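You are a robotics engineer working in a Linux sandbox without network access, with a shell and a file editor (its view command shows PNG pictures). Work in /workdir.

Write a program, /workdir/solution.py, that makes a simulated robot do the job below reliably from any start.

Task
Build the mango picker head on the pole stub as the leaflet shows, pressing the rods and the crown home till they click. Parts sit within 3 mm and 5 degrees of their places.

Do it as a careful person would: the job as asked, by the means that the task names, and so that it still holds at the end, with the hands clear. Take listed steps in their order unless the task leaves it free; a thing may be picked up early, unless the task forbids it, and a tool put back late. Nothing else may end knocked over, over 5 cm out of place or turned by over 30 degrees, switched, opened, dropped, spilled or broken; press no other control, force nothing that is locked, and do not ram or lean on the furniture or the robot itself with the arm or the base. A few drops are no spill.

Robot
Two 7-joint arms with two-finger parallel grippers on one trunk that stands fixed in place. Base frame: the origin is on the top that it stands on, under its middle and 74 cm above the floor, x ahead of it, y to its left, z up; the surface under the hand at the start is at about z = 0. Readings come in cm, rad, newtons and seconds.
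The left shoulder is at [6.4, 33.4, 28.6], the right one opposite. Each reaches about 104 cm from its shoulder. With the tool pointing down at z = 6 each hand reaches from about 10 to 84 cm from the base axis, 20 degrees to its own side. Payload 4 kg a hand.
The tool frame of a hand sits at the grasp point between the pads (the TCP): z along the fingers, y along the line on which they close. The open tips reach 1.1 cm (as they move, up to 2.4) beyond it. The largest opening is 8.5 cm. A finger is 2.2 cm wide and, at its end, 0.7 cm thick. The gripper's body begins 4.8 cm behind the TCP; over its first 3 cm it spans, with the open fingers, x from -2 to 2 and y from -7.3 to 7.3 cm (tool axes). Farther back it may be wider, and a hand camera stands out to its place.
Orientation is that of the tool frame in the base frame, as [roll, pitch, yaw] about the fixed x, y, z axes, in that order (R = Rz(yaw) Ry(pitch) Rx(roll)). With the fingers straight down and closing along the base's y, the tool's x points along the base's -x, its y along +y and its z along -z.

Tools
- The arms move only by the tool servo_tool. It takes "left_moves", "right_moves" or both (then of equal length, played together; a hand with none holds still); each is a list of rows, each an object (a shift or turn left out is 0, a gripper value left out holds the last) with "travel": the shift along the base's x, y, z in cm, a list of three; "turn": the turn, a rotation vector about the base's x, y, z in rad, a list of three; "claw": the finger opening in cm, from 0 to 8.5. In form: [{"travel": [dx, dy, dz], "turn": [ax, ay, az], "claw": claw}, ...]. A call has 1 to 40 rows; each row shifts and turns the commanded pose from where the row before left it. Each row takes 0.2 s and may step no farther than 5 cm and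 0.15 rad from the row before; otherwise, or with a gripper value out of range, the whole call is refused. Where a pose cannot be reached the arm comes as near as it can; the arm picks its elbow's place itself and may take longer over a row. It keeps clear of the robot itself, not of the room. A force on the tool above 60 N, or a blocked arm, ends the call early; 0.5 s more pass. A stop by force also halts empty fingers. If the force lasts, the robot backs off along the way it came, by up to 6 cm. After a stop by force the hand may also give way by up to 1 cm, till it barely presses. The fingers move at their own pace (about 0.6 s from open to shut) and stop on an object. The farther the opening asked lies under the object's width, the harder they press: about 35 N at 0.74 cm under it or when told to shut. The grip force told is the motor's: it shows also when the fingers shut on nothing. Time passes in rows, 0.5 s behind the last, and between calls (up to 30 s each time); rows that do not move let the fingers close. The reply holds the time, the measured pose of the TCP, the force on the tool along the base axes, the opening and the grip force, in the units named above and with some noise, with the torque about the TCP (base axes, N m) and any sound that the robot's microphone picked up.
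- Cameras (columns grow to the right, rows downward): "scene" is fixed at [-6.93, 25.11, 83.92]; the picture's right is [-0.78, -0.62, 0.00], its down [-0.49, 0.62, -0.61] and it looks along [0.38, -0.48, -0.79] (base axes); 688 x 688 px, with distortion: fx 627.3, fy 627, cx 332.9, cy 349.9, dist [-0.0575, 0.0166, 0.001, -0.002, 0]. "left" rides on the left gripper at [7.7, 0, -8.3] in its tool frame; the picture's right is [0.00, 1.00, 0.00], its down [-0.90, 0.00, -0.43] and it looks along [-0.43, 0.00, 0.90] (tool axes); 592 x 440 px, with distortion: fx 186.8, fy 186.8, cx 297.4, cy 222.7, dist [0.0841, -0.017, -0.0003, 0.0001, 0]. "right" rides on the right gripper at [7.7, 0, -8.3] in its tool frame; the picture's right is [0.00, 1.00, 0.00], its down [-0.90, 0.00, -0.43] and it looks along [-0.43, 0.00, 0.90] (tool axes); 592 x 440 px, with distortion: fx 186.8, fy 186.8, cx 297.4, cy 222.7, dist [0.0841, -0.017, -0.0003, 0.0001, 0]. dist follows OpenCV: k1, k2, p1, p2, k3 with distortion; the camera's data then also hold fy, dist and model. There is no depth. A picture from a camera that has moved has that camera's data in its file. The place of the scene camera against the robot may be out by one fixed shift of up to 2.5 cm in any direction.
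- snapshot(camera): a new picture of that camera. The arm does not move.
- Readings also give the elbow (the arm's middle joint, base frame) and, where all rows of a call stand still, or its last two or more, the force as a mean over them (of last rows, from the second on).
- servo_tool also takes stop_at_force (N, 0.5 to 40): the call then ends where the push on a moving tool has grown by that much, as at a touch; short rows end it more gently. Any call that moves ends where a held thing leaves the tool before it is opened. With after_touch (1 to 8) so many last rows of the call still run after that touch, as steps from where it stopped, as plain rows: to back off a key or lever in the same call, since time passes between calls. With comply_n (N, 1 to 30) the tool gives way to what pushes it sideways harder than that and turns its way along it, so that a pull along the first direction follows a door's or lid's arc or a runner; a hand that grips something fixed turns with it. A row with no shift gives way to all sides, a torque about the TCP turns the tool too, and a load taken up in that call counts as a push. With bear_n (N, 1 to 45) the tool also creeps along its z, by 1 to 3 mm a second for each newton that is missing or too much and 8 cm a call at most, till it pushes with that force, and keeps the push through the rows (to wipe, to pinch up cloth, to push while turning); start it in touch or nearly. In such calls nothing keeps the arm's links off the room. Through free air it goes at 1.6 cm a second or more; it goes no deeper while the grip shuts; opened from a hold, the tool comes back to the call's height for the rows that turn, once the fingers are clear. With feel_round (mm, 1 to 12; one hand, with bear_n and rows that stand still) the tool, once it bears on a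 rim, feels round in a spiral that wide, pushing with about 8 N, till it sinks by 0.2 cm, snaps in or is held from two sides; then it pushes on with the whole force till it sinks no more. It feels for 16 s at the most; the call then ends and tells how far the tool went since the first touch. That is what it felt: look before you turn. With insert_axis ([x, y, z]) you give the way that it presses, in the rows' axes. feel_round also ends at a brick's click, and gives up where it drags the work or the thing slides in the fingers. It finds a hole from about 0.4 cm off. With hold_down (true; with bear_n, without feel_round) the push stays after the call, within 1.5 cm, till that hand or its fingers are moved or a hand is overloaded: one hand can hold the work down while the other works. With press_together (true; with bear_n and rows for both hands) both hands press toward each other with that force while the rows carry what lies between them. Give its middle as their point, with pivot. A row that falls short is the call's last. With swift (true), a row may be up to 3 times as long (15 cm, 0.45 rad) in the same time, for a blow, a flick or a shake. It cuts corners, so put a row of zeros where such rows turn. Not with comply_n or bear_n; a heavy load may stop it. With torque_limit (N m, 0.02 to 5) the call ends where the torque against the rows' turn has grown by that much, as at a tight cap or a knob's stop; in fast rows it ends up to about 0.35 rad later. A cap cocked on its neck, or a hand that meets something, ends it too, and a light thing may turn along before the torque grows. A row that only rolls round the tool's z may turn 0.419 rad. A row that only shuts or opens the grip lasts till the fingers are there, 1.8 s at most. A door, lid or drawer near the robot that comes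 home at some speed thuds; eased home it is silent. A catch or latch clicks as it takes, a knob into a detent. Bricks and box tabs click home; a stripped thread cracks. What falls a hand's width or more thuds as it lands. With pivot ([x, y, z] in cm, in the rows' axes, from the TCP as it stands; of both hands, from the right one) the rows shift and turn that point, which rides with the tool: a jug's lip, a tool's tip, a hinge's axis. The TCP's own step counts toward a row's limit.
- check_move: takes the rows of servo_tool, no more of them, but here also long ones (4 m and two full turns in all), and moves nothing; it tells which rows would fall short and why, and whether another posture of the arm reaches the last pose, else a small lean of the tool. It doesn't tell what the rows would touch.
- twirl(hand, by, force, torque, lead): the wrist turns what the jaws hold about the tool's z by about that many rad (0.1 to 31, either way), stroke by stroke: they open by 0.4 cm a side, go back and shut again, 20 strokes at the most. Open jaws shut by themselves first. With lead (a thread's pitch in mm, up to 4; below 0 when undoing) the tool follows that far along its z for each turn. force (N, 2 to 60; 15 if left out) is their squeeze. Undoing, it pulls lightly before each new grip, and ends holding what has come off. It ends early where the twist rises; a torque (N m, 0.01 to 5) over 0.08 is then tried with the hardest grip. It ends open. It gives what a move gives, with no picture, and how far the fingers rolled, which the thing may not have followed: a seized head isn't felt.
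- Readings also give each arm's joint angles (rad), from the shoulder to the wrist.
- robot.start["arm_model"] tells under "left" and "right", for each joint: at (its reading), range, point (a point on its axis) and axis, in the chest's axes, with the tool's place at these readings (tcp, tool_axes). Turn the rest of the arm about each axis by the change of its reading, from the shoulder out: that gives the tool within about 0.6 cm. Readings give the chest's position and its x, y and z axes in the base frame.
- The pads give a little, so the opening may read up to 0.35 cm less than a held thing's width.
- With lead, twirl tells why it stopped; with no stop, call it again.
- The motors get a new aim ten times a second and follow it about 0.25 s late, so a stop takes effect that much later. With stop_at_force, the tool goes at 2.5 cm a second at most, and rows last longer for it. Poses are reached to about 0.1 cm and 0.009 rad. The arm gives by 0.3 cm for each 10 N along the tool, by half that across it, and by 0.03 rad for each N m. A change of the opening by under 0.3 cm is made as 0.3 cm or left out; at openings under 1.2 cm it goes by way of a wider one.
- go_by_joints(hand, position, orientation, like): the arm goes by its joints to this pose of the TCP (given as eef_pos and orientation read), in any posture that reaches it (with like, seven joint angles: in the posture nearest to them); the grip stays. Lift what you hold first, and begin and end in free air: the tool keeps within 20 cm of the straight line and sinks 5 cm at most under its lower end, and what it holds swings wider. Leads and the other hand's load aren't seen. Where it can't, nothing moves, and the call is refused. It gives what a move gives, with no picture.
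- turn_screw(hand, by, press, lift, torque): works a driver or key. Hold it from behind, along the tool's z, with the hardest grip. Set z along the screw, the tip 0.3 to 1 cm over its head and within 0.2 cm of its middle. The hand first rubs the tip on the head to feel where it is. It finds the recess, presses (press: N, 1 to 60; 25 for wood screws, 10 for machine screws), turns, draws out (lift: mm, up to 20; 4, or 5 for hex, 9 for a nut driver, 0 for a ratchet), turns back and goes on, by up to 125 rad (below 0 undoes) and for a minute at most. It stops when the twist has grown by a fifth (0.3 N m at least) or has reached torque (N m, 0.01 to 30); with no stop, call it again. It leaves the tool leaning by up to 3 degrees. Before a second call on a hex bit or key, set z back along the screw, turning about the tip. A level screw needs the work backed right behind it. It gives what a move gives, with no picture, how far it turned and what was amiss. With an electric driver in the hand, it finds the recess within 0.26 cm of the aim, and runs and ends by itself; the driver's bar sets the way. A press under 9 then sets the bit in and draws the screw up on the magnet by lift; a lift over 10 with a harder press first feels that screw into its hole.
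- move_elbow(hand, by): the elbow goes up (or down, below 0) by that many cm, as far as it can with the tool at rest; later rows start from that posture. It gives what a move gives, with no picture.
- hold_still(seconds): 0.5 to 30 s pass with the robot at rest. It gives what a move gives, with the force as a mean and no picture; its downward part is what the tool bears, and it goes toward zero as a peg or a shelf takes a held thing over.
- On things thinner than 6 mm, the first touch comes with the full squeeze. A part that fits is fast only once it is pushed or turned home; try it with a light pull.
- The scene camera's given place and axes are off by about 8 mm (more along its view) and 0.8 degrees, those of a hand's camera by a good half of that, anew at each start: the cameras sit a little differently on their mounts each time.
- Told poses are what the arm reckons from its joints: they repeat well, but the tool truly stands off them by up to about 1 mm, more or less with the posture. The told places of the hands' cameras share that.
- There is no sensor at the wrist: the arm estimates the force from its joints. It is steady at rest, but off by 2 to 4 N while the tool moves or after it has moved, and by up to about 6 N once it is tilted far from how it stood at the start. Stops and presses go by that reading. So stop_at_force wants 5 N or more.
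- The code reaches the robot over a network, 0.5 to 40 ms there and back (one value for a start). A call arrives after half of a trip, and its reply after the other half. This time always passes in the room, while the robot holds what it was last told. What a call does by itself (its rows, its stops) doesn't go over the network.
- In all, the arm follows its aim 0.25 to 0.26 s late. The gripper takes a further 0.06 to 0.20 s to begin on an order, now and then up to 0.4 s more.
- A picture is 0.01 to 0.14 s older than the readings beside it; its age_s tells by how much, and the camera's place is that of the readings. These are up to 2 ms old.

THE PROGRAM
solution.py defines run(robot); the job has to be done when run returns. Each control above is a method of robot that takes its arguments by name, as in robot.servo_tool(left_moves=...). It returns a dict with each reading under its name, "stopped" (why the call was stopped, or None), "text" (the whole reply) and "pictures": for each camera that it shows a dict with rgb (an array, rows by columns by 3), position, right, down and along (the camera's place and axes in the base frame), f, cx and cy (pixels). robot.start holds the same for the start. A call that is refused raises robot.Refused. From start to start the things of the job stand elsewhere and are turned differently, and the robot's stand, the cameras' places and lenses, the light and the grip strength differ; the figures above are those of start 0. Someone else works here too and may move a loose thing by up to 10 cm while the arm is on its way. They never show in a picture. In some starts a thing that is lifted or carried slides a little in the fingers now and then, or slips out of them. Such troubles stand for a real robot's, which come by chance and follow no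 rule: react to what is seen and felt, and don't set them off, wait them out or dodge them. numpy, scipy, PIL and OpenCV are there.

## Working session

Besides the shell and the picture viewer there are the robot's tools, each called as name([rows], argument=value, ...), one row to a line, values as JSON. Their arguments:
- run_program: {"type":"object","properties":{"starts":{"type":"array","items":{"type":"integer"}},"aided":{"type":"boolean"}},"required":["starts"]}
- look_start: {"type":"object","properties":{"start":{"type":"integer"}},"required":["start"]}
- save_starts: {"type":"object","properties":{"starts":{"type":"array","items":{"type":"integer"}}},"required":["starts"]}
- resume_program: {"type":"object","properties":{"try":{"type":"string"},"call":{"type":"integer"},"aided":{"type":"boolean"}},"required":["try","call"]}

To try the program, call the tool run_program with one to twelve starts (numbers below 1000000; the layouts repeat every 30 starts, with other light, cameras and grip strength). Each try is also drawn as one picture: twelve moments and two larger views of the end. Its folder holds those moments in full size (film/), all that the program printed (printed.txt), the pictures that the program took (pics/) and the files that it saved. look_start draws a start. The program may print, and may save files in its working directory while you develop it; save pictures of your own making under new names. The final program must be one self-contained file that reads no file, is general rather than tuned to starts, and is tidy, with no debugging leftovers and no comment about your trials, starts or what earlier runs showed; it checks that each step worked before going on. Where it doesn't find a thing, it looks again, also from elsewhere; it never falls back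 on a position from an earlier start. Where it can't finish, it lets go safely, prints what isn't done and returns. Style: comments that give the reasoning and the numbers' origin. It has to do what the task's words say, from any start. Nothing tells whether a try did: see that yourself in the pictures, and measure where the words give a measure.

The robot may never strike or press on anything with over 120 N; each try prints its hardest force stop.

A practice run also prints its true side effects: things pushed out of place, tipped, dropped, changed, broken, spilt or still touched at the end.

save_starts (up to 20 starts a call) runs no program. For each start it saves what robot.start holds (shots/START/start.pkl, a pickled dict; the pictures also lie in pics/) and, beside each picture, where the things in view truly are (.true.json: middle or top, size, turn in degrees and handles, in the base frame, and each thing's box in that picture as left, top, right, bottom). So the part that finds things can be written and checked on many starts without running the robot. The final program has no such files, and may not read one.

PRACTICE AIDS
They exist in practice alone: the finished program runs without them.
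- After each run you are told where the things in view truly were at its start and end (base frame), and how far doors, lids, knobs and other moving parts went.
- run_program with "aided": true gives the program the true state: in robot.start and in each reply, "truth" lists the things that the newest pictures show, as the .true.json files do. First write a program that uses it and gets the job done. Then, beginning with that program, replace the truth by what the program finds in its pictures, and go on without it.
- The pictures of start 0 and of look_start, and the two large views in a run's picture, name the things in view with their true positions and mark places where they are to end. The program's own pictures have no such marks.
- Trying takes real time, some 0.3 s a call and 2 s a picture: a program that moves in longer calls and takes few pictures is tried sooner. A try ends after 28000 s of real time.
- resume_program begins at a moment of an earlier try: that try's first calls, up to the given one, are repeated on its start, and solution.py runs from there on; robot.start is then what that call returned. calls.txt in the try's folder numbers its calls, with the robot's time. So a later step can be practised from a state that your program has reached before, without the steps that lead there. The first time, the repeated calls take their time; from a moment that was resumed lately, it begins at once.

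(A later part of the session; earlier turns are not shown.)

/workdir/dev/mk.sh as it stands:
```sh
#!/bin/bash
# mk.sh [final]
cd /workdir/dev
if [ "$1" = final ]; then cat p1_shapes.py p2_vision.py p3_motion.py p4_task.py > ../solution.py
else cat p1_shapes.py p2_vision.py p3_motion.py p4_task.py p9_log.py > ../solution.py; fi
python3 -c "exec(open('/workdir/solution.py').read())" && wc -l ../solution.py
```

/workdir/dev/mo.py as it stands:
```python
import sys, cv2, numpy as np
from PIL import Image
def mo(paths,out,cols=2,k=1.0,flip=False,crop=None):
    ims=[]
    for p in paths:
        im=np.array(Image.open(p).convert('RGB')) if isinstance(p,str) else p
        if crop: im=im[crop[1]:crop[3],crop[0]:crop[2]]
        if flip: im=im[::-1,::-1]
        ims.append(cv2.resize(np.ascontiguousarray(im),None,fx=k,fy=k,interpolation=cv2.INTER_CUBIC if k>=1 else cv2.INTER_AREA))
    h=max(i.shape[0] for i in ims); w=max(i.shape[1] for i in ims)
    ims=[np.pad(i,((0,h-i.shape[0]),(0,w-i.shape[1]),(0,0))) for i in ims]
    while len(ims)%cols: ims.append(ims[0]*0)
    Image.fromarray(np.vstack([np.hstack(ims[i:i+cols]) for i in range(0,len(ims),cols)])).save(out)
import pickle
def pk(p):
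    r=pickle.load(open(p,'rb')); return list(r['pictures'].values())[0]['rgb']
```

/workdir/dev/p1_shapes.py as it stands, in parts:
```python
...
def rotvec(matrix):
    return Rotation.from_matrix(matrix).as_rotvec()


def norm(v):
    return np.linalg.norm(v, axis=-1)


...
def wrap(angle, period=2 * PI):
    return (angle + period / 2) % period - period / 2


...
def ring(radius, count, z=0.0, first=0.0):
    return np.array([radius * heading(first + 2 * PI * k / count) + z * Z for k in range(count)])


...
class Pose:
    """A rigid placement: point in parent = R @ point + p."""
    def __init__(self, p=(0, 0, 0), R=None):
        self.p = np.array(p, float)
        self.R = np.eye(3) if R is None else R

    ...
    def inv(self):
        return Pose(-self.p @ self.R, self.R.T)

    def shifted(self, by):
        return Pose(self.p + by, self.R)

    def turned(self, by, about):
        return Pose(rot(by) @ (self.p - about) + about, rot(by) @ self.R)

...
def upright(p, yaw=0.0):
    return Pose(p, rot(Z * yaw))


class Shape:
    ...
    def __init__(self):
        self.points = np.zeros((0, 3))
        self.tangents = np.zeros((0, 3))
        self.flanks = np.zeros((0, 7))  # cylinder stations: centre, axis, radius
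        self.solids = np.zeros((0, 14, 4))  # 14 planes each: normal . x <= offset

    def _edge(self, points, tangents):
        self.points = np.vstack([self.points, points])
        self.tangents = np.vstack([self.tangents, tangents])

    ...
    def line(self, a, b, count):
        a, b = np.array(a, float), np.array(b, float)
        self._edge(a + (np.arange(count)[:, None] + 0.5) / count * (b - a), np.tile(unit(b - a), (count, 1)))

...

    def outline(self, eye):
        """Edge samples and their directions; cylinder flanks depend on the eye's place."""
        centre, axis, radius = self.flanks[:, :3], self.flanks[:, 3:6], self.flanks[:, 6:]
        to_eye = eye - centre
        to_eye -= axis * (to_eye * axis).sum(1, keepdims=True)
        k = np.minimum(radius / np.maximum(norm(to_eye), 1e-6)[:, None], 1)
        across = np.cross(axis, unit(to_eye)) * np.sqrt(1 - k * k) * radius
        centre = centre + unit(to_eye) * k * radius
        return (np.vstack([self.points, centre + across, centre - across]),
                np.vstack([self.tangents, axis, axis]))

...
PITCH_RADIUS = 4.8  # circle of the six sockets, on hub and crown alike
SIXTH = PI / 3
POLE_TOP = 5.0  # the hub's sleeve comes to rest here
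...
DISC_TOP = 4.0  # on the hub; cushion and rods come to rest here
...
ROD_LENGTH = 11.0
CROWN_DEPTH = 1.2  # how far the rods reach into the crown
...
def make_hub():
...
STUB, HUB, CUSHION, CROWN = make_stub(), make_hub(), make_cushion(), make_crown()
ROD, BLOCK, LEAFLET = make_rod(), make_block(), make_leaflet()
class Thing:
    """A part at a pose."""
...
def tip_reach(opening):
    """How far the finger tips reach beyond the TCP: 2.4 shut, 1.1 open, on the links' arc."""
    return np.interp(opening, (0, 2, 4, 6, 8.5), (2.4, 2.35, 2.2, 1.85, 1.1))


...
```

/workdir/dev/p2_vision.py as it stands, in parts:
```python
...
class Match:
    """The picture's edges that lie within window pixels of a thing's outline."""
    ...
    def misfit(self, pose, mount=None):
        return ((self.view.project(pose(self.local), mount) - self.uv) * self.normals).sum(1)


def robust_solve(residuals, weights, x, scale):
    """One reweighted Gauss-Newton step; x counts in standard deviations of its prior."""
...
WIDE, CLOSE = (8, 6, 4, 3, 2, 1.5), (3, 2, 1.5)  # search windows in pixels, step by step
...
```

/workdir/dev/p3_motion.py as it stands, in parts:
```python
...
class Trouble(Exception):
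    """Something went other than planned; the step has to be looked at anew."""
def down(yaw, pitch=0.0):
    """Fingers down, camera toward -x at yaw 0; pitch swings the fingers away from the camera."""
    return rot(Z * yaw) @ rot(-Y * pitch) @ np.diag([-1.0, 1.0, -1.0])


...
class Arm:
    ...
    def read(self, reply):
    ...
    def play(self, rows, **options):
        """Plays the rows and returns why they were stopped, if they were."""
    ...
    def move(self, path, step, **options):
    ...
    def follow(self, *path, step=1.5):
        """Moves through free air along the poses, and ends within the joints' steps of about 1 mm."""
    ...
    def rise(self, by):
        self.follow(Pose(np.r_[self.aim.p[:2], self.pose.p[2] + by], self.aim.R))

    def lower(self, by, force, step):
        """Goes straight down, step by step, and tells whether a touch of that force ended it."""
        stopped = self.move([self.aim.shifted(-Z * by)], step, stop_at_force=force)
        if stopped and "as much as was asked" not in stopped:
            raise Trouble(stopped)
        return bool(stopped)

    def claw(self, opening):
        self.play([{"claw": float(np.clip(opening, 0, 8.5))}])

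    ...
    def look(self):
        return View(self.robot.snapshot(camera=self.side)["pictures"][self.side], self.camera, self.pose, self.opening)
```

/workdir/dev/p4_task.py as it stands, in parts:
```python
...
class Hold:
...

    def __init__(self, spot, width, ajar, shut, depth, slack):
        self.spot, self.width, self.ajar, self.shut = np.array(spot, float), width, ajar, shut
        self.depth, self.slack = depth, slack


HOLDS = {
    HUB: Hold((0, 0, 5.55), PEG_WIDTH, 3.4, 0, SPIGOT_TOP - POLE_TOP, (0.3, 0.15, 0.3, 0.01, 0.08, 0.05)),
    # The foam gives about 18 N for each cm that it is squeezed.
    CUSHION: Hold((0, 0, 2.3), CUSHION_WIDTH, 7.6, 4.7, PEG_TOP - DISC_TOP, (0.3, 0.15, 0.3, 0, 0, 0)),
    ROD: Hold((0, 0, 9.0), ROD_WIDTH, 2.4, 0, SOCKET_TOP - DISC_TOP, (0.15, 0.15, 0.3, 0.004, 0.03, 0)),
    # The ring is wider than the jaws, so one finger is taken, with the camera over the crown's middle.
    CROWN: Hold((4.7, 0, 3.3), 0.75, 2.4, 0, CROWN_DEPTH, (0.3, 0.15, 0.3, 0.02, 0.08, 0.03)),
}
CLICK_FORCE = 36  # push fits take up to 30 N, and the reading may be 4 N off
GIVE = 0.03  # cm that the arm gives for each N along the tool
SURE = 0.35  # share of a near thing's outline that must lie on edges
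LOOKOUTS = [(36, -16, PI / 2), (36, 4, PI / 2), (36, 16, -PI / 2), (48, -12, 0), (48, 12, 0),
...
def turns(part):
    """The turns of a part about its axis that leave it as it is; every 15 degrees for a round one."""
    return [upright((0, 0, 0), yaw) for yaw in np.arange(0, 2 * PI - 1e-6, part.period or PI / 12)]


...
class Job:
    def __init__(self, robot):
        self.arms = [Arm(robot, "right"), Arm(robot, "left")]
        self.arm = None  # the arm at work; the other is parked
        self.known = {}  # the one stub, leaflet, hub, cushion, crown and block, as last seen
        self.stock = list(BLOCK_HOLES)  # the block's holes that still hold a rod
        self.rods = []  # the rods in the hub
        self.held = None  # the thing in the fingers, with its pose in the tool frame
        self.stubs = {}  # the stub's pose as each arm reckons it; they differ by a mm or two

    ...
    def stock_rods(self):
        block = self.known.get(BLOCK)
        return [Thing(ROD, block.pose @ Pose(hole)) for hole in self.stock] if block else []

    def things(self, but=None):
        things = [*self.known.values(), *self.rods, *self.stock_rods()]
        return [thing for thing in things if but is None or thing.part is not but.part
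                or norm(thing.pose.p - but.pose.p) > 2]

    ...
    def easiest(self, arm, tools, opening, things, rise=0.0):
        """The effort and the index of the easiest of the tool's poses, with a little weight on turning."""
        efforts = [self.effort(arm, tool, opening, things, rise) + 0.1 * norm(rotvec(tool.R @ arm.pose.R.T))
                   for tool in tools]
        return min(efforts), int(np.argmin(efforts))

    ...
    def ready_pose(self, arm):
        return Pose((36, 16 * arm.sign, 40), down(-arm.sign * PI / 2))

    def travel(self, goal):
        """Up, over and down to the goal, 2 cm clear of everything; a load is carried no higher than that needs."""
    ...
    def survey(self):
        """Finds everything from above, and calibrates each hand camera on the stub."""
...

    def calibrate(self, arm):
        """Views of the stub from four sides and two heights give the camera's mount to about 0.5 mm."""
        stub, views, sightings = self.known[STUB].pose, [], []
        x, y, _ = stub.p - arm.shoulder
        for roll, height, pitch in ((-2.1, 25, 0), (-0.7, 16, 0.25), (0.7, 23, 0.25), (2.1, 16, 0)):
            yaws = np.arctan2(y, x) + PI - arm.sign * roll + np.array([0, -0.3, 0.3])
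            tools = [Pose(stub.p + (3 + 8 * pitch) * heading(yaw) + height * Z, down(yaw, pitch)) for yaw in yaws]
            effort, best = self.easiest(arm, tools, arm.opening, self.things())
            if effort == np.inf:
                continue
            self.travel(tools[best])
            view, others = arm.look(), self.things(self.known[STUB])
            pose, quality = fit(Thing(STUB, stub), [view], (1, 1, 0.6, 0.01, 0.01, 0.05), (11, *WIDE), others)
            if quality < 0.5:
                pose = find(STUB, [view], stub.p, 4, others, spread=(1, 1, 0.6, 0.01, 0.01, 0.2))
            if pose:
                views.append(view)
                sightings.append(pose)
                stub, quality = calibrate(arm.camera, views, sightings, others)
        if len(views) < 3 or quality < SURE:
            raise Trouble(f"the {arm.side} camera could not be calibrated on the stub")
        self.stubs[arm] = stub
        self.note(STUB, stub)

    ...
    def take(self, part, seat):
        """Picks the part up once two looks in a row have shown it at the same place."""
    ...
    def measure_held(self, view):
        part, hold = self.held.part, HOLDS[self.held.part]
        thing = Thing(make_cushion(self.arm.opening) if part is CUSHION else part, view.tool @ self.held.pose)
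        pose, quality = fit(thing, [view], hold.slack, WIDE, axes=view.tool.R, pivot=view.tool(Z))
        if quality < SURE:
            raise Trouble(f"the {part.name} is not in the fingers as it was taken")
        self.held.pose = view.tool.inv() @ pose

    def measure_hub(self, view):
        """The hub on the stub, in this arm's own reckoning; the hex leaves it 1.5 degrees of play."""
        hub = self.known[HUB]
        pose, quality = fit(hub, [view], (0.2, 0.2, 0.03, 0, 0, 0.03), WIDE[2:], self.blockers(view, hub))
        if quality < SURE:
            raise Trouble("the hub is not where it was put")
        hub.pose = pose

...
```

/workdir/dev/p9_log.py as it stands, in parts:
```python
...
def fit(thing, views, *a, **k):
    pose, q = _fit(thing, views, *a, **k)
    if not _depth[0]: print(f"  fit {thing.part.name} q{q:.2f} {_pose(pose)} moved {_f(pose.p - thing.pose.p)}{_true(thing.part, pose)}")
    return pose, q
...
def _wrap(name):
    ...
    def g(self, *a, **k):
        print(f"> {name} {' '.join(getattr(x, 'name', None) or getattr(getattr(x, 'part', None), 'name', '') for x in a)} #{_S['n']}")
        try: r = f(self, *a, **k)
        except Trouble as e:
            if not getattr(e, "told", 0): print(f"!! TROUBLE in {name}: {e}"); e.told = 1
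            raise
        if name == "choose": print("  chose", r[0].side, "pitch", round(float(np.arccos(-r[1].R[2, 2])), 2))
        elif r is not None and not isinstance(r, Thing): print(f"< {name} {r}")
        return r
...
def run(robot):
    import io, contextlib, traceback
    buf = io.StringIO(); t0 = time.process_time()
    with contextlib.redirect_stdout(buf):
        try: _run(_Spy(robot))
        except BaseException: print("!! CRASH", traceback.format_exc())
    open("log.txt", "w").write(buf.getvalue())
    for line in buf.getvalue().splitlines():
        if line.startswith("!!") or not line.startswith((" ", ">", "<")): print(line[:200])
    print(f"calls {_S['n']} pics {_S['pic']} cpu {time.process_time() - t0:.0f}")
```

```bash
cd /workdir && grep "fit hub\|fit crown\|set in" runs/012_start24/log.txt | cut -c1-150 | tail -22; sed -n '/> take crown/,$p' runs/012_start24/log.txt | grep "   #" | cut -c1-150 | tail -28; for s in 1 4 5 24; do grep -o "el\[[^]]*\]" runs/012_start$s/log.txt | tr -d 'el[]' | awk -F, '{if($2<a)a=$2; if($2>b)b=$2; if(NR==1||$3<c)c=$3} END{print a,b,c}'; done
```

```text
cushion set in; clicked: False
  fit hub q0.66 [55.09, 0.93, 5.0] yaw -0.4 lean 0.0 moved [0.02, 0.03, 0.02] | err [0.09, -0.07, 0.0] dyaw -0.4 tilt 0 z [5.0, 11.0]
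rod set in; clicked: True
  fit hub q0.73 [55.02, 0.94, 5.03] yaw -0.4 lean 0.0 moved [-0.07, 0.01, 0.03] | err [0.02, -0.06, 0.03] dyaw -0.4 tilt 0 z [5.0, 11.0]
rod set in; clicked: True
  fit hub q0.72 [55.07, 0.9, 5.04] yaw -1.4 lean 0.0 moved [0.05, -0.04, 0.01] | err [0.07, -0.1, 0.04] dyaw -0.4 tilt 0 z [5.0, 11.0]
rod set in; clicked: True
  fit hub q0.75 [55.04, 0.89, 5.05] yaw -2.2 lean 0.0 moved [-0.03, -0.01, 0.02] | err [0.04, -0.11, 0.05] dyaw -0.2 tilt 0 z [5.0, 11.0]
rod set in; clicked: True
  fit hub q0.71 [55.12, 0.9, 5.06] yaw -0.5 lean 0.0 moved [0.08, 0.02, 0.0] | err [0.12, -0.1, 0.06] dyaw -0.5 tilt 0 z [5.0, 11.0]
  fit hub q0.74 [55.14, 0.9, 5.06] yaw -0.3 lean 0.0 moved [0.02, 0.0, 0.0] | err [0.14, -0.1, 0.06] dyaw -0.3 tilt 0 z [5.0, 11.0]
rod set in; clicked: True
  fit hub q0.72 [55.11, 0.95, 5.07] yaw 2.3 lean 0.0 moved [-0.03, 0.05, 0.01] | err [0.11, -0.05, 0.07] dyaw 0.3 tilt 0 z [5.0, 11.0]
  fit hub q0.71 [55.08, 0.92, 5.09] yaw 2.3 lean 0.0 moved [-0.03, -0.03, 0.02] | err [0.08, -0.08, 0.09] dyaw 0.3 tilt 0 z [5.0, 11.0]
rod set in; clicked: True
  fit crown q0.61 [82.43, -8.23, 0.0] yaw 13.6 lean 0.0 moved [0.26, 0.15, 0.0] | err [-0.17, 0.07, -0.05] dyaw -0.4 tilt 0 z [0.0, 6.9]
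  fit crown q0.61 [82.39, -8.2, 0.0] yaw 13.6 lean 0.0 moved [-0.05, 0.03, 0.0] | err [-0.21, 0.1, -0.05] dyaw -0.4 tilt 0 z [0.0, 6.9]
  fit crown q0.71 [55.0, 0.89, 22.08] yaw 2.3 lean 0.7 moved [0.0, 0.05, 0.07] | err [-0.17, 0.13, 0.13] dyaw 0.3 tilt 0 z [21.9, 28.9]
  fit hub q0.57 [54.8, 0.99, 5.09] yaw 3.2 lean 0.0 moved [-0.27, 0.07, -0.0] | err [-0.2, -0.01, 0.09] dyaw 2.2 tilt 0 z [5.0, 11.0]
  fit crown q0.71 [54.71, 0.9, 21.23] yaw 2.8 lean 0.3 moved [-0.02, 0.01, 0.01] | err [-0.19, 0.11, 0.18] dyaw -0.2 tilt 0 z [21.1, 28.0]
  fit hub q0.56 [54.79, 0.99, 5.08] yaw 3.1 lean 0.0 moved [-0.02, 0.01, -0.0] | err [-0.21, -0.01, 0.08] dyaw 2.1 tilt 0 z [5.0, 11.0]
crown set in; clicked: True
   #244 t384 r servo 15 {'stop_at_force': 9} p[49.81, 0.71, 23.55] F[-0.2, 0.9, 1.5] w0.8/22.9 el[25.91, -23.3, 64.39] q3 -0.41 q7 -0.94  
> press   #244
   #245 t385 r servo 2  p[49.83, 0.71, 23.54] F[-0.3, 1.2, 4.2] w0.8/22.8 el[25.91, -23.3, 64.39] q3 -0.41 q7 -0.94  
   #246 t386 r servo 2  p[49.86, 0.74, 23.51] F[-0.9, 0.9, 6.1] w0.8/22.7 el[25.8, -23.31, 64.39] q3 -0.41 q7 -0.94  
   #247 t387 r servo 2  p[49.84, 0.71, 23.48] F[-1.7, 0.6, 8.0] w0.8/23.3 el[25.72, -23.39, 64.49] q3 -0.41 q7 -0.95  
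   #248 t388 r servo 2  p[49.84, 0.74, 23.45] F[-1.4, -0.3, 9.1] w0.8/22.7 el[25.69, -23.3, 64.49] q3 -0.41 q7 -0.95  
   #249 t389 r servo 1  p[49.85, 0.74, 23.48] F[0.4, -0.3, 7.4] w0.8/23.0 el[25.81, -23.29, 64.5] q3 -0.41 q7 -0.95  
   #250 t390 r servo 1  p[49.8, 0.72, 23.53] F[1.0, -0.1, 4.8] w0.8/22.8 el[25.81, -23.31, 64.4] q3 -0.41 q7 -0.94  
   #251 t391 r servo 1 {'claw': 1.95} p[49.79, 0.71, 23.52] F[1.1, 0.0, -0.3] w2.0/0.0 el[25.81, -23.31, 64.4] q3 -0.41 q7 -0.94  
   #252 t393 r servo 5  p[49.77, 0.62, 30.56] F[0.1, 1.1, 0.7] w2.0/0.0 el[24.39, -24.0, 65.4] q3 -0.42 q7 -0.87  
   #253 t394 r servo 1 {'claw': 8.5} p[49.78, 0.62, 30.54] F[0.0, 1.1, 0.8] w8.48/0.1 el[24.39, -24.0, 65.4] q3 -0.42 q7 -0.87  
   #254 t396 r servo 5  p[54.77, 0.97, 27.43] F[-0.5, 0.4, -0.8] w8.48/0.1 el[32.4, -21.09, 59.1] q3 -0.41 q7 -0.72  
   #255 t399 r servo 17 {'stop_at_force': 8} p[54.74, 1.0, 22.43] F[-0.8, 1.2, 0.8] w8.48/0.1 el[33.09, -21.09, 58.49] q3 -0.40 q7 -0.73  
> press   #255
   #256 t400 r servo 2  p[54.72, 1.01, 22.25] F[0.2, 1.1, 0.9] w8.48/0.0 el[33.09, -21.09, 58.49] q3 -0.40 q7 -0.73  
   #257 t401 r servo 2  p[54.73, 1.0, 22.1] F[2.2, 0.7, 0.6] w8.48/0.0 el[33.09, -21.09, 58.49] q3 -0.40 q7 -0.73  
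   #258 t402 r servo 2  p[54.7, 1.01, 21.87] F[0.5, -0.1, 0.3] w8.48/0.2 el[33.2, -21.1, 58.42] q3 -0.40 q7 -0.73  
   #259 t403 r servo 2  p[54.72, 1.01, 21.68] F[0.3, 0.1, 0.2] w8.52/0.5 el[33.2, -21.1, 58.42] q3 -0.40 q7 -0.74  
   #260 t404 r servo 2  p[54.72, 1.02, 21.66] F[0.0, -0.3, 2.8] w8.52/0.3 el[33.2, -21.1, 58.42] q3 -0.40 q7 -0.74  
   #261 t405 r servo 2  p[54.74, 1.05, 21.64] F[0.0, -0.4, 6.1] w8.56/1.1 el[33.18, -21.0, 58.39] q3 -0.40 q7 -0.74  
   #262 t406 r servo 2  p[54.75, 1.05, 21.63] F[-0.4, 0.2, 9.4] w8.56/1.0 el[33.23, -21.1, 58.39] q3 -0.40 q7 -0.74  
   #263 t407 r servo 2  p[54.78, 1.09, 21.61] F[-1.4, -0.9, 10.7] w8.56/1.2 el[33.23, -21.1, 58.39] q3 -0.40 q7 -0.74  
   #264 t408 r servo 2  p[54.72, 1.02, 21.53] F[-0.3, -0.8, 12.0] w8.56/0.9 el[33.23, -21.1, 58.39] q3 -0.40 q7 -0.74 {'heard': 'snap'} 
   #265 t409 r servo 1  p[54.72, 1.05, 21.53] F[0.2, -1.1, 8.1] w8.56/1.3 el[33.2, -21.01, 58.4] q3 -0.40 q7 -0.74  
   #266 t409 r servo 1  p[54.75, 1.03, 21.54] F[-0.3, 0.3, 5.7] w8.56/0.9 el[33.5, -21.31, 58.31] q3 -0.43 q7 -0.74  
   #267 t410 r servo 1  p[54.73, 1.03, 21.56] F[-0.1, 0.1, 3.3] w8.52/0.3 el[33.49, -21.3, 58.19] q3 -0.42 q7 -0.74  
   #268 t412 r servo 5  p[54.73, 1.0, 28.58] F[0.1, 1.2, -0.3] w8.48/0.2 el[32.3, -21.0, 59.1] q3 -0.42 q7 -0.71  
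   #269 t416 r servo 17  p[35.93, -16.03, 40.01] F[0.1, 1.7, 0.4] w8.48/0.0 el[9.11, -32.3, 70.5] q3 -0.13 q7 -2.10  
 -34.19  40.49  50.07
 -34.2  39.11  52.4
 -47.38  34.09  54.1
 -41.72  37.9  42.79
```

```bash
cd /workdir && grep "   #" runs/012_start24/log.txt | awk '{print}' | grep -E "el\[[^,]*, -(3[5-9]|4)" | cut -c1-140; echo; grep "   #" runs/012_start5/log.txt | grep -E "el\[[^,]*, -(4)" | cut -c1-140 | head -5; python3 -c "
import sys; sys.path.insert(0,'dev')
from mo import *
import glob
f=sorted(glob.glob('runs/012_start24/film/*.png')); print(f)
mo([f[0],f[1],f[-2],sorted(glob.glob('runs/012_start24/pics/*right.png'))[1]],'dev/a.png',cols=2,k=.8)"
```

```text
   #1 t2 r servo 5  p[48.26, -24.86, 38.08] F[1.2, 1.5, 0.0] w8.52/0.0 el[21.81, -41.72, 66.6] q3 -1.08 q7 2.60  

   #1 t1 r servo 4  p[46.14, -28.62, 38.0] F[0.6, -0.2, -1.0] w8.51/0.0 el[21.2, -47.38, 65.1] q3 -1.42 q7 2.52  
   #220 t355 r servo 2  p[18.38, 21.32, 6.45] F[0.6, -1.2, 0.2] w0.81/34.7 el[21.99, -4.51, 55.0] q3 -0.50 q7 -0.99  
['runs/012_start24/film/00_0s.png', 'runs/012_start24/film/01_35s.png', 'runs/012_start24/film/02_60s.png', 'runs/012_start24/film/03_85s.png', 'runs/012_start24/film/04_109s.png', 'runs/012_start24/film/05_131s.png', 'runs/012_start24/film/06_164s.png', 'runs/012_start24/film/07_193s.png', 'runs/012_start24/film/08_239s.png', 'runs/012_start24/film/09_297s.png', 'runs/012_start24/film/10_351s.png', 'runs/012_start24/film/11_416s.png']
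```

View /workdir/dev/a.png

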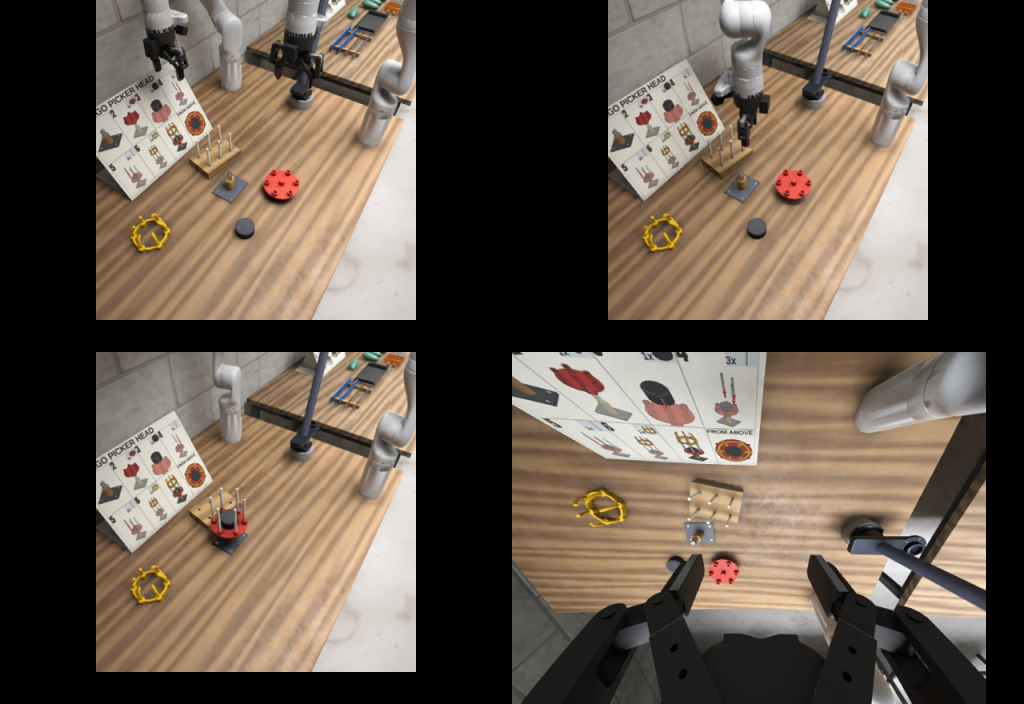

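```bash
cd /workdir && for r in 011_start0 012_start1 012_start4 012_start5 012_start24; do echo == $r; sed -n '/> fit_part hub/,$p' runs/$r/log.txt | grep -E "find|STOP|feel_round|moved \[(-?[0-9.]+, ){0,2}-?(0\.[4-9]|[1-9])" | cut -c1-220; grep snap runs/$r/log.txt | grep -o "F\[[^]]*\] w[0-9./]*" | tr '\n' ' '; echo; done
```

```text
== 011_start0
   #129 t190 r servo 23 {'stop_at_force': 9} p[33.75, -5.06, 13.65] F[-2.4, 0.1, 0.7] w5.37/22.2 q3 -0.66 q7 -0.82 {"right joints allow a turn about the tool's z of": [4.014, -4.538]} STOP stopped in row 17 (right hand):
F[-2.7, 0.9, 11.8] w0.81/35.3 F[-3.0, 1.3, 15.3] w0.81/34.9 F[-2.2, 1.2, 18.0] w0.81/34.5 F[-0.7, 1.2, 14.8] w0.81/34.8 F[-0.4, 0.8, 15.8] w0.81/34.9 F[-0.2, 1.0, 14.3] w0.81/34.8 F[-0.5, 0.9, 14.4] w8.55/0.2 
== 012_start1
   #61 t125 l servo 23 {'stop_at_force': 9} p[28.96, -0.05, 13.83] F[0.4, -1.1, 0.3] w5.37/23.0 el[30.3, 26.19, 62.29] q3 -0.99 q7 -0.01  STOP stopped in row 13 (left hand): the force on the tool changed by as much as wa
   #62 t130 l servo 1 {'bear_n': 12, 'feel_round': 3} p[28.88, 0.09, 12.15] F[0.3, -1.0, 1.8] w5.75/40.5 el[30.71, 26.01, 61.88] q3 -0.96 q7 -0.04 {'the left tool went since the first touch': [-0.07, 0.18, -1.65]} STOP s
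F[-0.8, 1.6, 18.4] w0.82/40.3 F[-3.9, 2.0, 12.5] w0.82/41.2 F[-2.7, 0.9, 14.0] w0.82/40.4 F[-0.9, -0.9, 14.4] w0.82/40.5 F[-0.8, 0.3, 12.9] w0.82/40.5 F[0.2, 0.8, 13.7] w0.82/40.4 F[0.2, 0.7, 13.2] w8.57/0.5 
== 012_start4
   #66 t153 r servo 23 {'stop_at_force': 9} p[34.1, 4.88, 13.86] F[-0.7, 1.6, 0.9] w5.35/25.9 el[23.08, -17.51, 63.8] q3 -0.25 q7 -1.60  STOP stopped in row 14 (right hand): the force on the tool changed by as much as wa
   #67 t160 r servo 1 {'bear_n': 12, 'feel_round': 3} p[34.12, 5.14, 12.18] F[0.2, -0.6, 1.5] w5.81/43.1 el[23.6, -16.2, 62.9] q3 -0.23 q7 -1.61 {'the right tool went since the first touch': [0.01, 0.24, -1.67]} STOP sto
F[-1.0, 2.4, 26.1] w0.79/44.1 F[-0.6, 1.9, 13.4] w0.79/43.7 F[-2.6, 0.2, 13.1] w0.79/44.3 F[-1.0, -1.8, 17.4] w0.79/43.9 F[0.4, -0.1, 14.5] w0.79/43.5 F[-0.2, 0.8, 16.6] w0.79/43.5 F[-1.3, -1.0, 11.3] w8.57/1.5 
== 012_start5
   #62 t129 l servo 23 {'stop_at_force': 9} p[34.03, -5.03, 13.93] F[-0.9, -1.3, 1.0] w5.4/20.9 el[27.69, 20.7, 62.49] q3 -0.61 q7 -0.77  STOP stopped in row 14 (left hand): the force on the tool changed by as much as wa
   #63 t134 l servo 1 {'bear_n': 12, 'feel_round': 3} p[34.12, -4.92, 12.26] F[-2.3, -1.7, 0.8] w5.81/34.6 el[28.1, 20.1, 62.0] q3 -0.58 q7 -0.78 {'the left tool went since the first touch': [0.08, 0.12, -1.67]} STOP sto
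F[-1.0, 1.2, 14.6] w0.81/34.6 F[-1.8, -0.1, 15.6] w0.81/34.7 F[-1.7, -2.5, 16.8] w0.81/34.9 F[0.0, -4.4, 16.9] w0.81/35.1 F[0.3, -3.1, 16.2] w0.81/34.8 F[-0.9, -1.8, 17.8] w0.81/34.5 F[0.2, -2.6, 14.9] w8.55/0.5 
== 012_start24
   #64 t131 l servo 23 {'stop_at_force': 9} p[54.91, 0.71, 13.81] F[-0.3, -0.8, -0.1] w5.44/20.5 el[39.11, 26.21, 53.59] q3 -0.81 q7 1.08  STOP stopped in row 15 (left hand): the force on the tool changed by as much as w
   #65 t135 l servo 1 {'bear_n': 12, 'feel_round': 3} p[55.02, 0.99, 12.08] F[-0.1, -1.3, 0.7] w5.8/22.9 el[39.41, 26.3, 53.2] q3 -0.79 q7 1.07 {'the left tool went since the first touch': [0.1, 0.29, -1.69]} STOP stoppe
F[0.7, -1.2, 13.7] w0.8/22.4 F[-0.7, 1.6, 16.3] w0.8/22.1 F[-0.9, 1.8, 13.9] w0.8/23.0 F[-3.4, -0.3, 15.1] w0.8/22.2 F[-2.1, -1.5, 15.1] w0.8/23.0 F[0.1, -1.2, 13.9] w0.8/22.8 F[-0.3, -0.8, 12.0] w8.56/0.9 
```

```bash
cd /workdir && python3 - <<'EOF'
s=open('dev/p1_shapes.py').read()
s=s.replace('''    def outline(self, eye):''','''    def add(self, other, offset):
        """Takes in another shape, shifted by offset."""
        self._edge(other.points + offset, other.tangents)
        self.flanks = np.vstack([self.flanks, other.flanks + np.r_[offset, np.zeros(4)]])
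        solids = other.solids.copy()
        solids[..., 3] += solids[..., :3] @ offset
        self.solids = np.concatenate([self.solids, solids])

    def outline(self, eye):''')
open('dev/p1_shapes.py','w').write(s)

s=open('dev/p2_vision.py').read()
a=s.index("def calibrate(")
s=s[:a]+'''def calibrate(camera, matches, stub, others):
    """Solves for the camera's mount from the stub's edges as seen from several sides.

    Returns the stub's pose and the share of its outline found in the worst view.
    """
    first = upright(stub.p * (1, 1, 0), stub.yaw)
    spread = np.array([0.5, 0.5, 0.8, 0.01, 0.01, 0.01, 2, 2, 0.1, 0.1])  # of the mount as told, then of the stub

    def unpack(x):
        x = x * spread
        return x[:6], first.turned(Z * x[9], first.p).shifted(x[6:9])

    def residuals(x):
        mount, pose = unpack(x)
        return np.concatenate([match.misfit(pose, mount) for match in matches])

    x = np.zeros(10)
    for scale in (20, 3, 1, 0.6, 0.45, 0.45):
        x = robust_solve(residuals, np.concatenate([match.weights for match in matches]), x, scale)
        camera.mount, stub = unpack(x)
        if scale <= 1:
            matches = [Match(match.view, Thing(STUB, stub), 1.5, others) for match in matches]
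    return stub, min(match.quality for match in matches)
'''
open('dev/p2_vision.py','w').write(s)

s=open('dev/p4_task.py').read()
s=s.replace("stub, views, sightings = self.known[STUB].pose, [], []","stub, matches = self.known[STUB].pose, []")
s=s.replace('''                views.append(view)
                sightings.append(pose)
                stub, quality = calibrate(arm.camera, views, sightings, others)
        if len(views) < 3 or''','''                matches.append(Match(view, Thing(STUB, pose), 1.5, others))
                stub, quality = calibrate(arm.camera, matches, stub, others)
        if len(matches) < 3 or''')
s=s.replace('''        self.rods = []  # the rods in the hub
''','''        self.head = None  # the hub on the stub, with all that has been set in
''')
s=s.replace("things = [*self.known.values(), *self.rods, *self.stock_rods()]","things = [*self.known.values(), *self.stock_rods()] + ([self.head] if self.head else [])")
a=s.index("    def measure_hub(self")
s=s[:a]+'''    def measure_head(self, view, others):
        """The head in this arm's own reckoning; the hex leaves it 3 degrees of play either way."""
        self.head.pose = upright(self.stubs[self.arm].p + POLE_TOP * Z, self.head.pose.yaw)
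        pose, quality = fit(self.head, [view], (0.15, 0.15, 0.1, 0.004, 0.004, 0.04), WIDE[2:], others)
        if quality < SURE:
            raise Trouble("the hub is not where it was put")
        self.head.pose = pose

    def seat(self, place):
        """The pose where a part is to end; place is its foot on the hub, or on the stub for the hub itself."""
        return (self.head.pose if self.head else self.stubs[self.arm]) @ Pose(place)

    def short(self, place):
        """How far the held part still stands above its seat."""
        return (self.arm.pose @ self.held.pose).p[2] - self.seat(place).p[2]

    def set_in(self, place):
        """Brings the held part over its place, lines it up by eye and lowers it in."""
        arm, part = self.arm, self.held.part
        hold = HOLDS[part]

        def tool(turn, above):
            return (self.seat(place) @ turn @ self.held.pose.inv()).shifted(Z * above)

        effort, best = self.easiest(arm, [tool(turn, 0) for turn in turns(part)], hold.width + 1, self.things(),
                                    hold.depth + 2)
        if effort == np.inf:
            raise Trouble(f"the {part.name}'s place cannot be reached")
        turn = turns(part)[best]
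        self.travel(tool(turn, hold.depth + 1.8))
        for _ in range(4):
            view = arm.look()
            self.measure_held(view)
            if self.head:
                self.measure_head(view, [*self.things(self.head), Thing(part, view.tool @ self.held.pose)])
            miss = tool(turn, 0)
            lined_up = norm((miss.p - arm.pose.p)[:2]) < 0.35 and norm(rotvec(miss.R @ arm.pose.R.T)) < 0.04
            arm.follow(tool(turn, hold.depth + (0.5 if lined_up else 1.4)))
            if lined_up:
                break
        if arm.lower(hold.depth + 0.3, hold.touch, step=0.1) and self.short(place) > hold.depth - 0.5:
            arm.play([{"travel": [0, 0, 0]}], bear_n=hold.touch + 3, feel_round=3, insert_axis=[0, 0, -1])
        if self.short(place) > hold.depth - 0.5:
            raise Trouble(f"the {part.name} does not go into its place")

    def press(self, way, force):
        """Pushes down by up to way cm and force N, no farther than to a click, and eases off. True if it clicked."""
        arm = self.arm
        clicks, bottom = arm.clicks, arm.pose.p[2] - way
        for _ in range(int((way + GIVE * force) / 0.2) + 3):
            if arm.clicks > clicks or arm.force[2] > force - 3 or arm.pose.p[2] < bottom:
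                break
            arm.move([arm.aim.shifted(-0.2 * Z)], 0.1)
        arm.move([Pose(np.r_[arm.aim.p[:2], arm.pose.p[2]], arm.aim.R)], 0.5)
        return arm.clicks > clicks

    def let_go(self):
        """Opens the fingers and lifts them clear of the part."""
        part, self.held = self.held.part, None
        self.arm.claw(HOLDS[part].width + 1.2)
        self.arm.rise(part.height - HOLDS[part].spot[2] + 3.5)

    def check_seat(self, part, place):
        """Looks whether the part sits at its place, and returns how far it stands above it."""
        view = self.arm.look()
        if self.head:
            self.measure_head(view, [*self.things(self.head), Thing(part, self.seat(place))])
        seat = self.seat(place)
        pose, quality = fit(Thing(part, seat), [view], (0.1, 0.1, 0.3, 0.02, 0.02, 0.03), WIDE[2:], self.things(),
                            pivot=seat.p)
        print("  seat", np.round(pose.p - seat.p, 2), np.round(np.degrees(pose.lean), 1), round(quality, 2))
        if quality < SURE or norm((pose.p - seat.p)[:2]) > 0.3 or pose.lean > 0.08:
            raise Trouble(f"the {part.name} does not sit at its place")
        return pose.p[2] - seat.p[2]

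    def fit_part(self, part, place):
        self.take(part, self.seat(place))
        self.set_in(place)
        clicked = self.press(max(self.short(place), 0) + 0.5, HOLDS[part].push)
        if part is CROWN:
            self.centre_head()
        self.let_go()
        high = self.check_seat(part, place)
        if part is CROWN and not clicked:
            clicked = self.press_crown(place)
        if part is ROD and not clicked or part is CUSHION and high > 0.25:
            clicked = self.press_top(part, place)
        if part is HUB:
            self.head = Thing(make_hub(), self.seat(place))
        else:
            self.head.part.add(part, place)
        if part in (ROD, CROWN) and not clicked:
            print(part.name, "did not click")

    def centre_head(self):
        """Turns the head, by the crown, to the middle of the play that the hex leaves it."""
        stub = self.stubs[self.arm]
        turn = Z * wrap(stub.yaw - self.head.pose.yaw, SIXTH)
        self.arm.move([self.arm.aim.turned(turn, stub.p)], 0.1, stop_at_force=8)
        self.head.pose = self.head.pose.turned(turn, stub.p)

    def press_top(self, part, place):
        arm = self.arm
        arm.claw(0)
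        self.travel(Pose(self.seat(place)(Z * (part.height + tip_reach(0) + 0.8)), down(arm.yaw)))
        clicked = self.press(1.2, HOLDS[part].push)
        arm.rise(2)
        return clicked

    def press_crown(self, place):
        """The open finger tips, 8.5 cm apart, bear on the ring on both sides, between the crown's fingers."""
        arm, crown = self.arm, Thing(CROWN, self.seat(place))
        arm.claw(8.5)
        tools = [crown.pose @ turn @ Pose(Z * (1.8 + tip_reach(8.5) + 6), down(0)) for turn in turns(CROWN)]
        arm.follow(tools[self.easiest(arm, tools, 8.5, self.things())[1]])
        if arm.lower(5.4, force=8, step=0.3):
            raise Trouble("the fingers met something on the way down to the crown's ring")
        clicked = self.press(1.2, CLICK_FORCE)
        arm.rise(7)
        return clicked

    def build(self):
        self.survey()
        self.fit_part(HUB, Z * POLE_TOP)
        self.fit_part(CUSHION, Z * DISC_TOP)
        for socket in ring(PITCH_RADIUS, 6, DISC_TOP):
            self.fit_part(ROD, socket)
        self.fit_part(CROWN, Z * (DISC_TOP + ROD_LENGTH - CROWN_DEPTH))
        self.travel(self.ready_pose(self.arm))


def run(robot):
    job = Job(robot)
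    try:
        job.build()
    except Trouble as trouble:
        print("Not done:", trouble)
        job.arm.look()
'''
s=s.replace('''    def __init__(self, spot, width, ajar, shut, depth, slack):
        self.spot, self.width, self.ajar, self.shut = np.array(spot, float), width, ajar, shut
        self.depth, self.slack = depth, slack
''','''    def __init__(self, spot, width, ajar, shut, depth, touch, push, slack):
        self.spot, self.width, self.ajar, self.shut = np.array(spot, float), width, ajar, shut
        self.depth, self.touch, self.push, self.slack = depth, touch, push, slack
''')
s=s.replace("HOLDS = {","CLICK_FORCE = 36  # push fits take up to 30 N, and the reading may be 4 N off\nHOLDS = {",1)
s=s.replace("}\nCLICK_FORCE = 36  # push fits take up to 30 N, and the reading may be 4 N off\n","}\n")
s=s.replace("SPIGOT_TOP - POLE_TOP, (","SPIGOT_TOP - POLE_TOP, 9, 12, (").replace("PEG_TOP - DISC_TOP, (","PEG_TOP - DISC_TOP, 14, 16, (").replace("SOCKET_TOP - DISC_TOP, (","SOCKET_TOP - DISC_TOP, 9, CLICK_FORCE, (").replace("CROWN_DEPTH, (0.3","CROWN_DEPTH, 9, 8, (0.3")
open('dev/p4_task.py','w').write(s)
s=open('dev/p9_log.py').read()
s=s.replace("np.arccos(-r[1].R[2, 2])","np.arccos(min(1, -r[1].R[2, 2]))")
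s=s.replace("print(line[:200])","print(line[:140])")
open('dev/p9_log.py','w').write(s)
EOF
dev/mk.sh
```

```text
1289 ../solution.py
```

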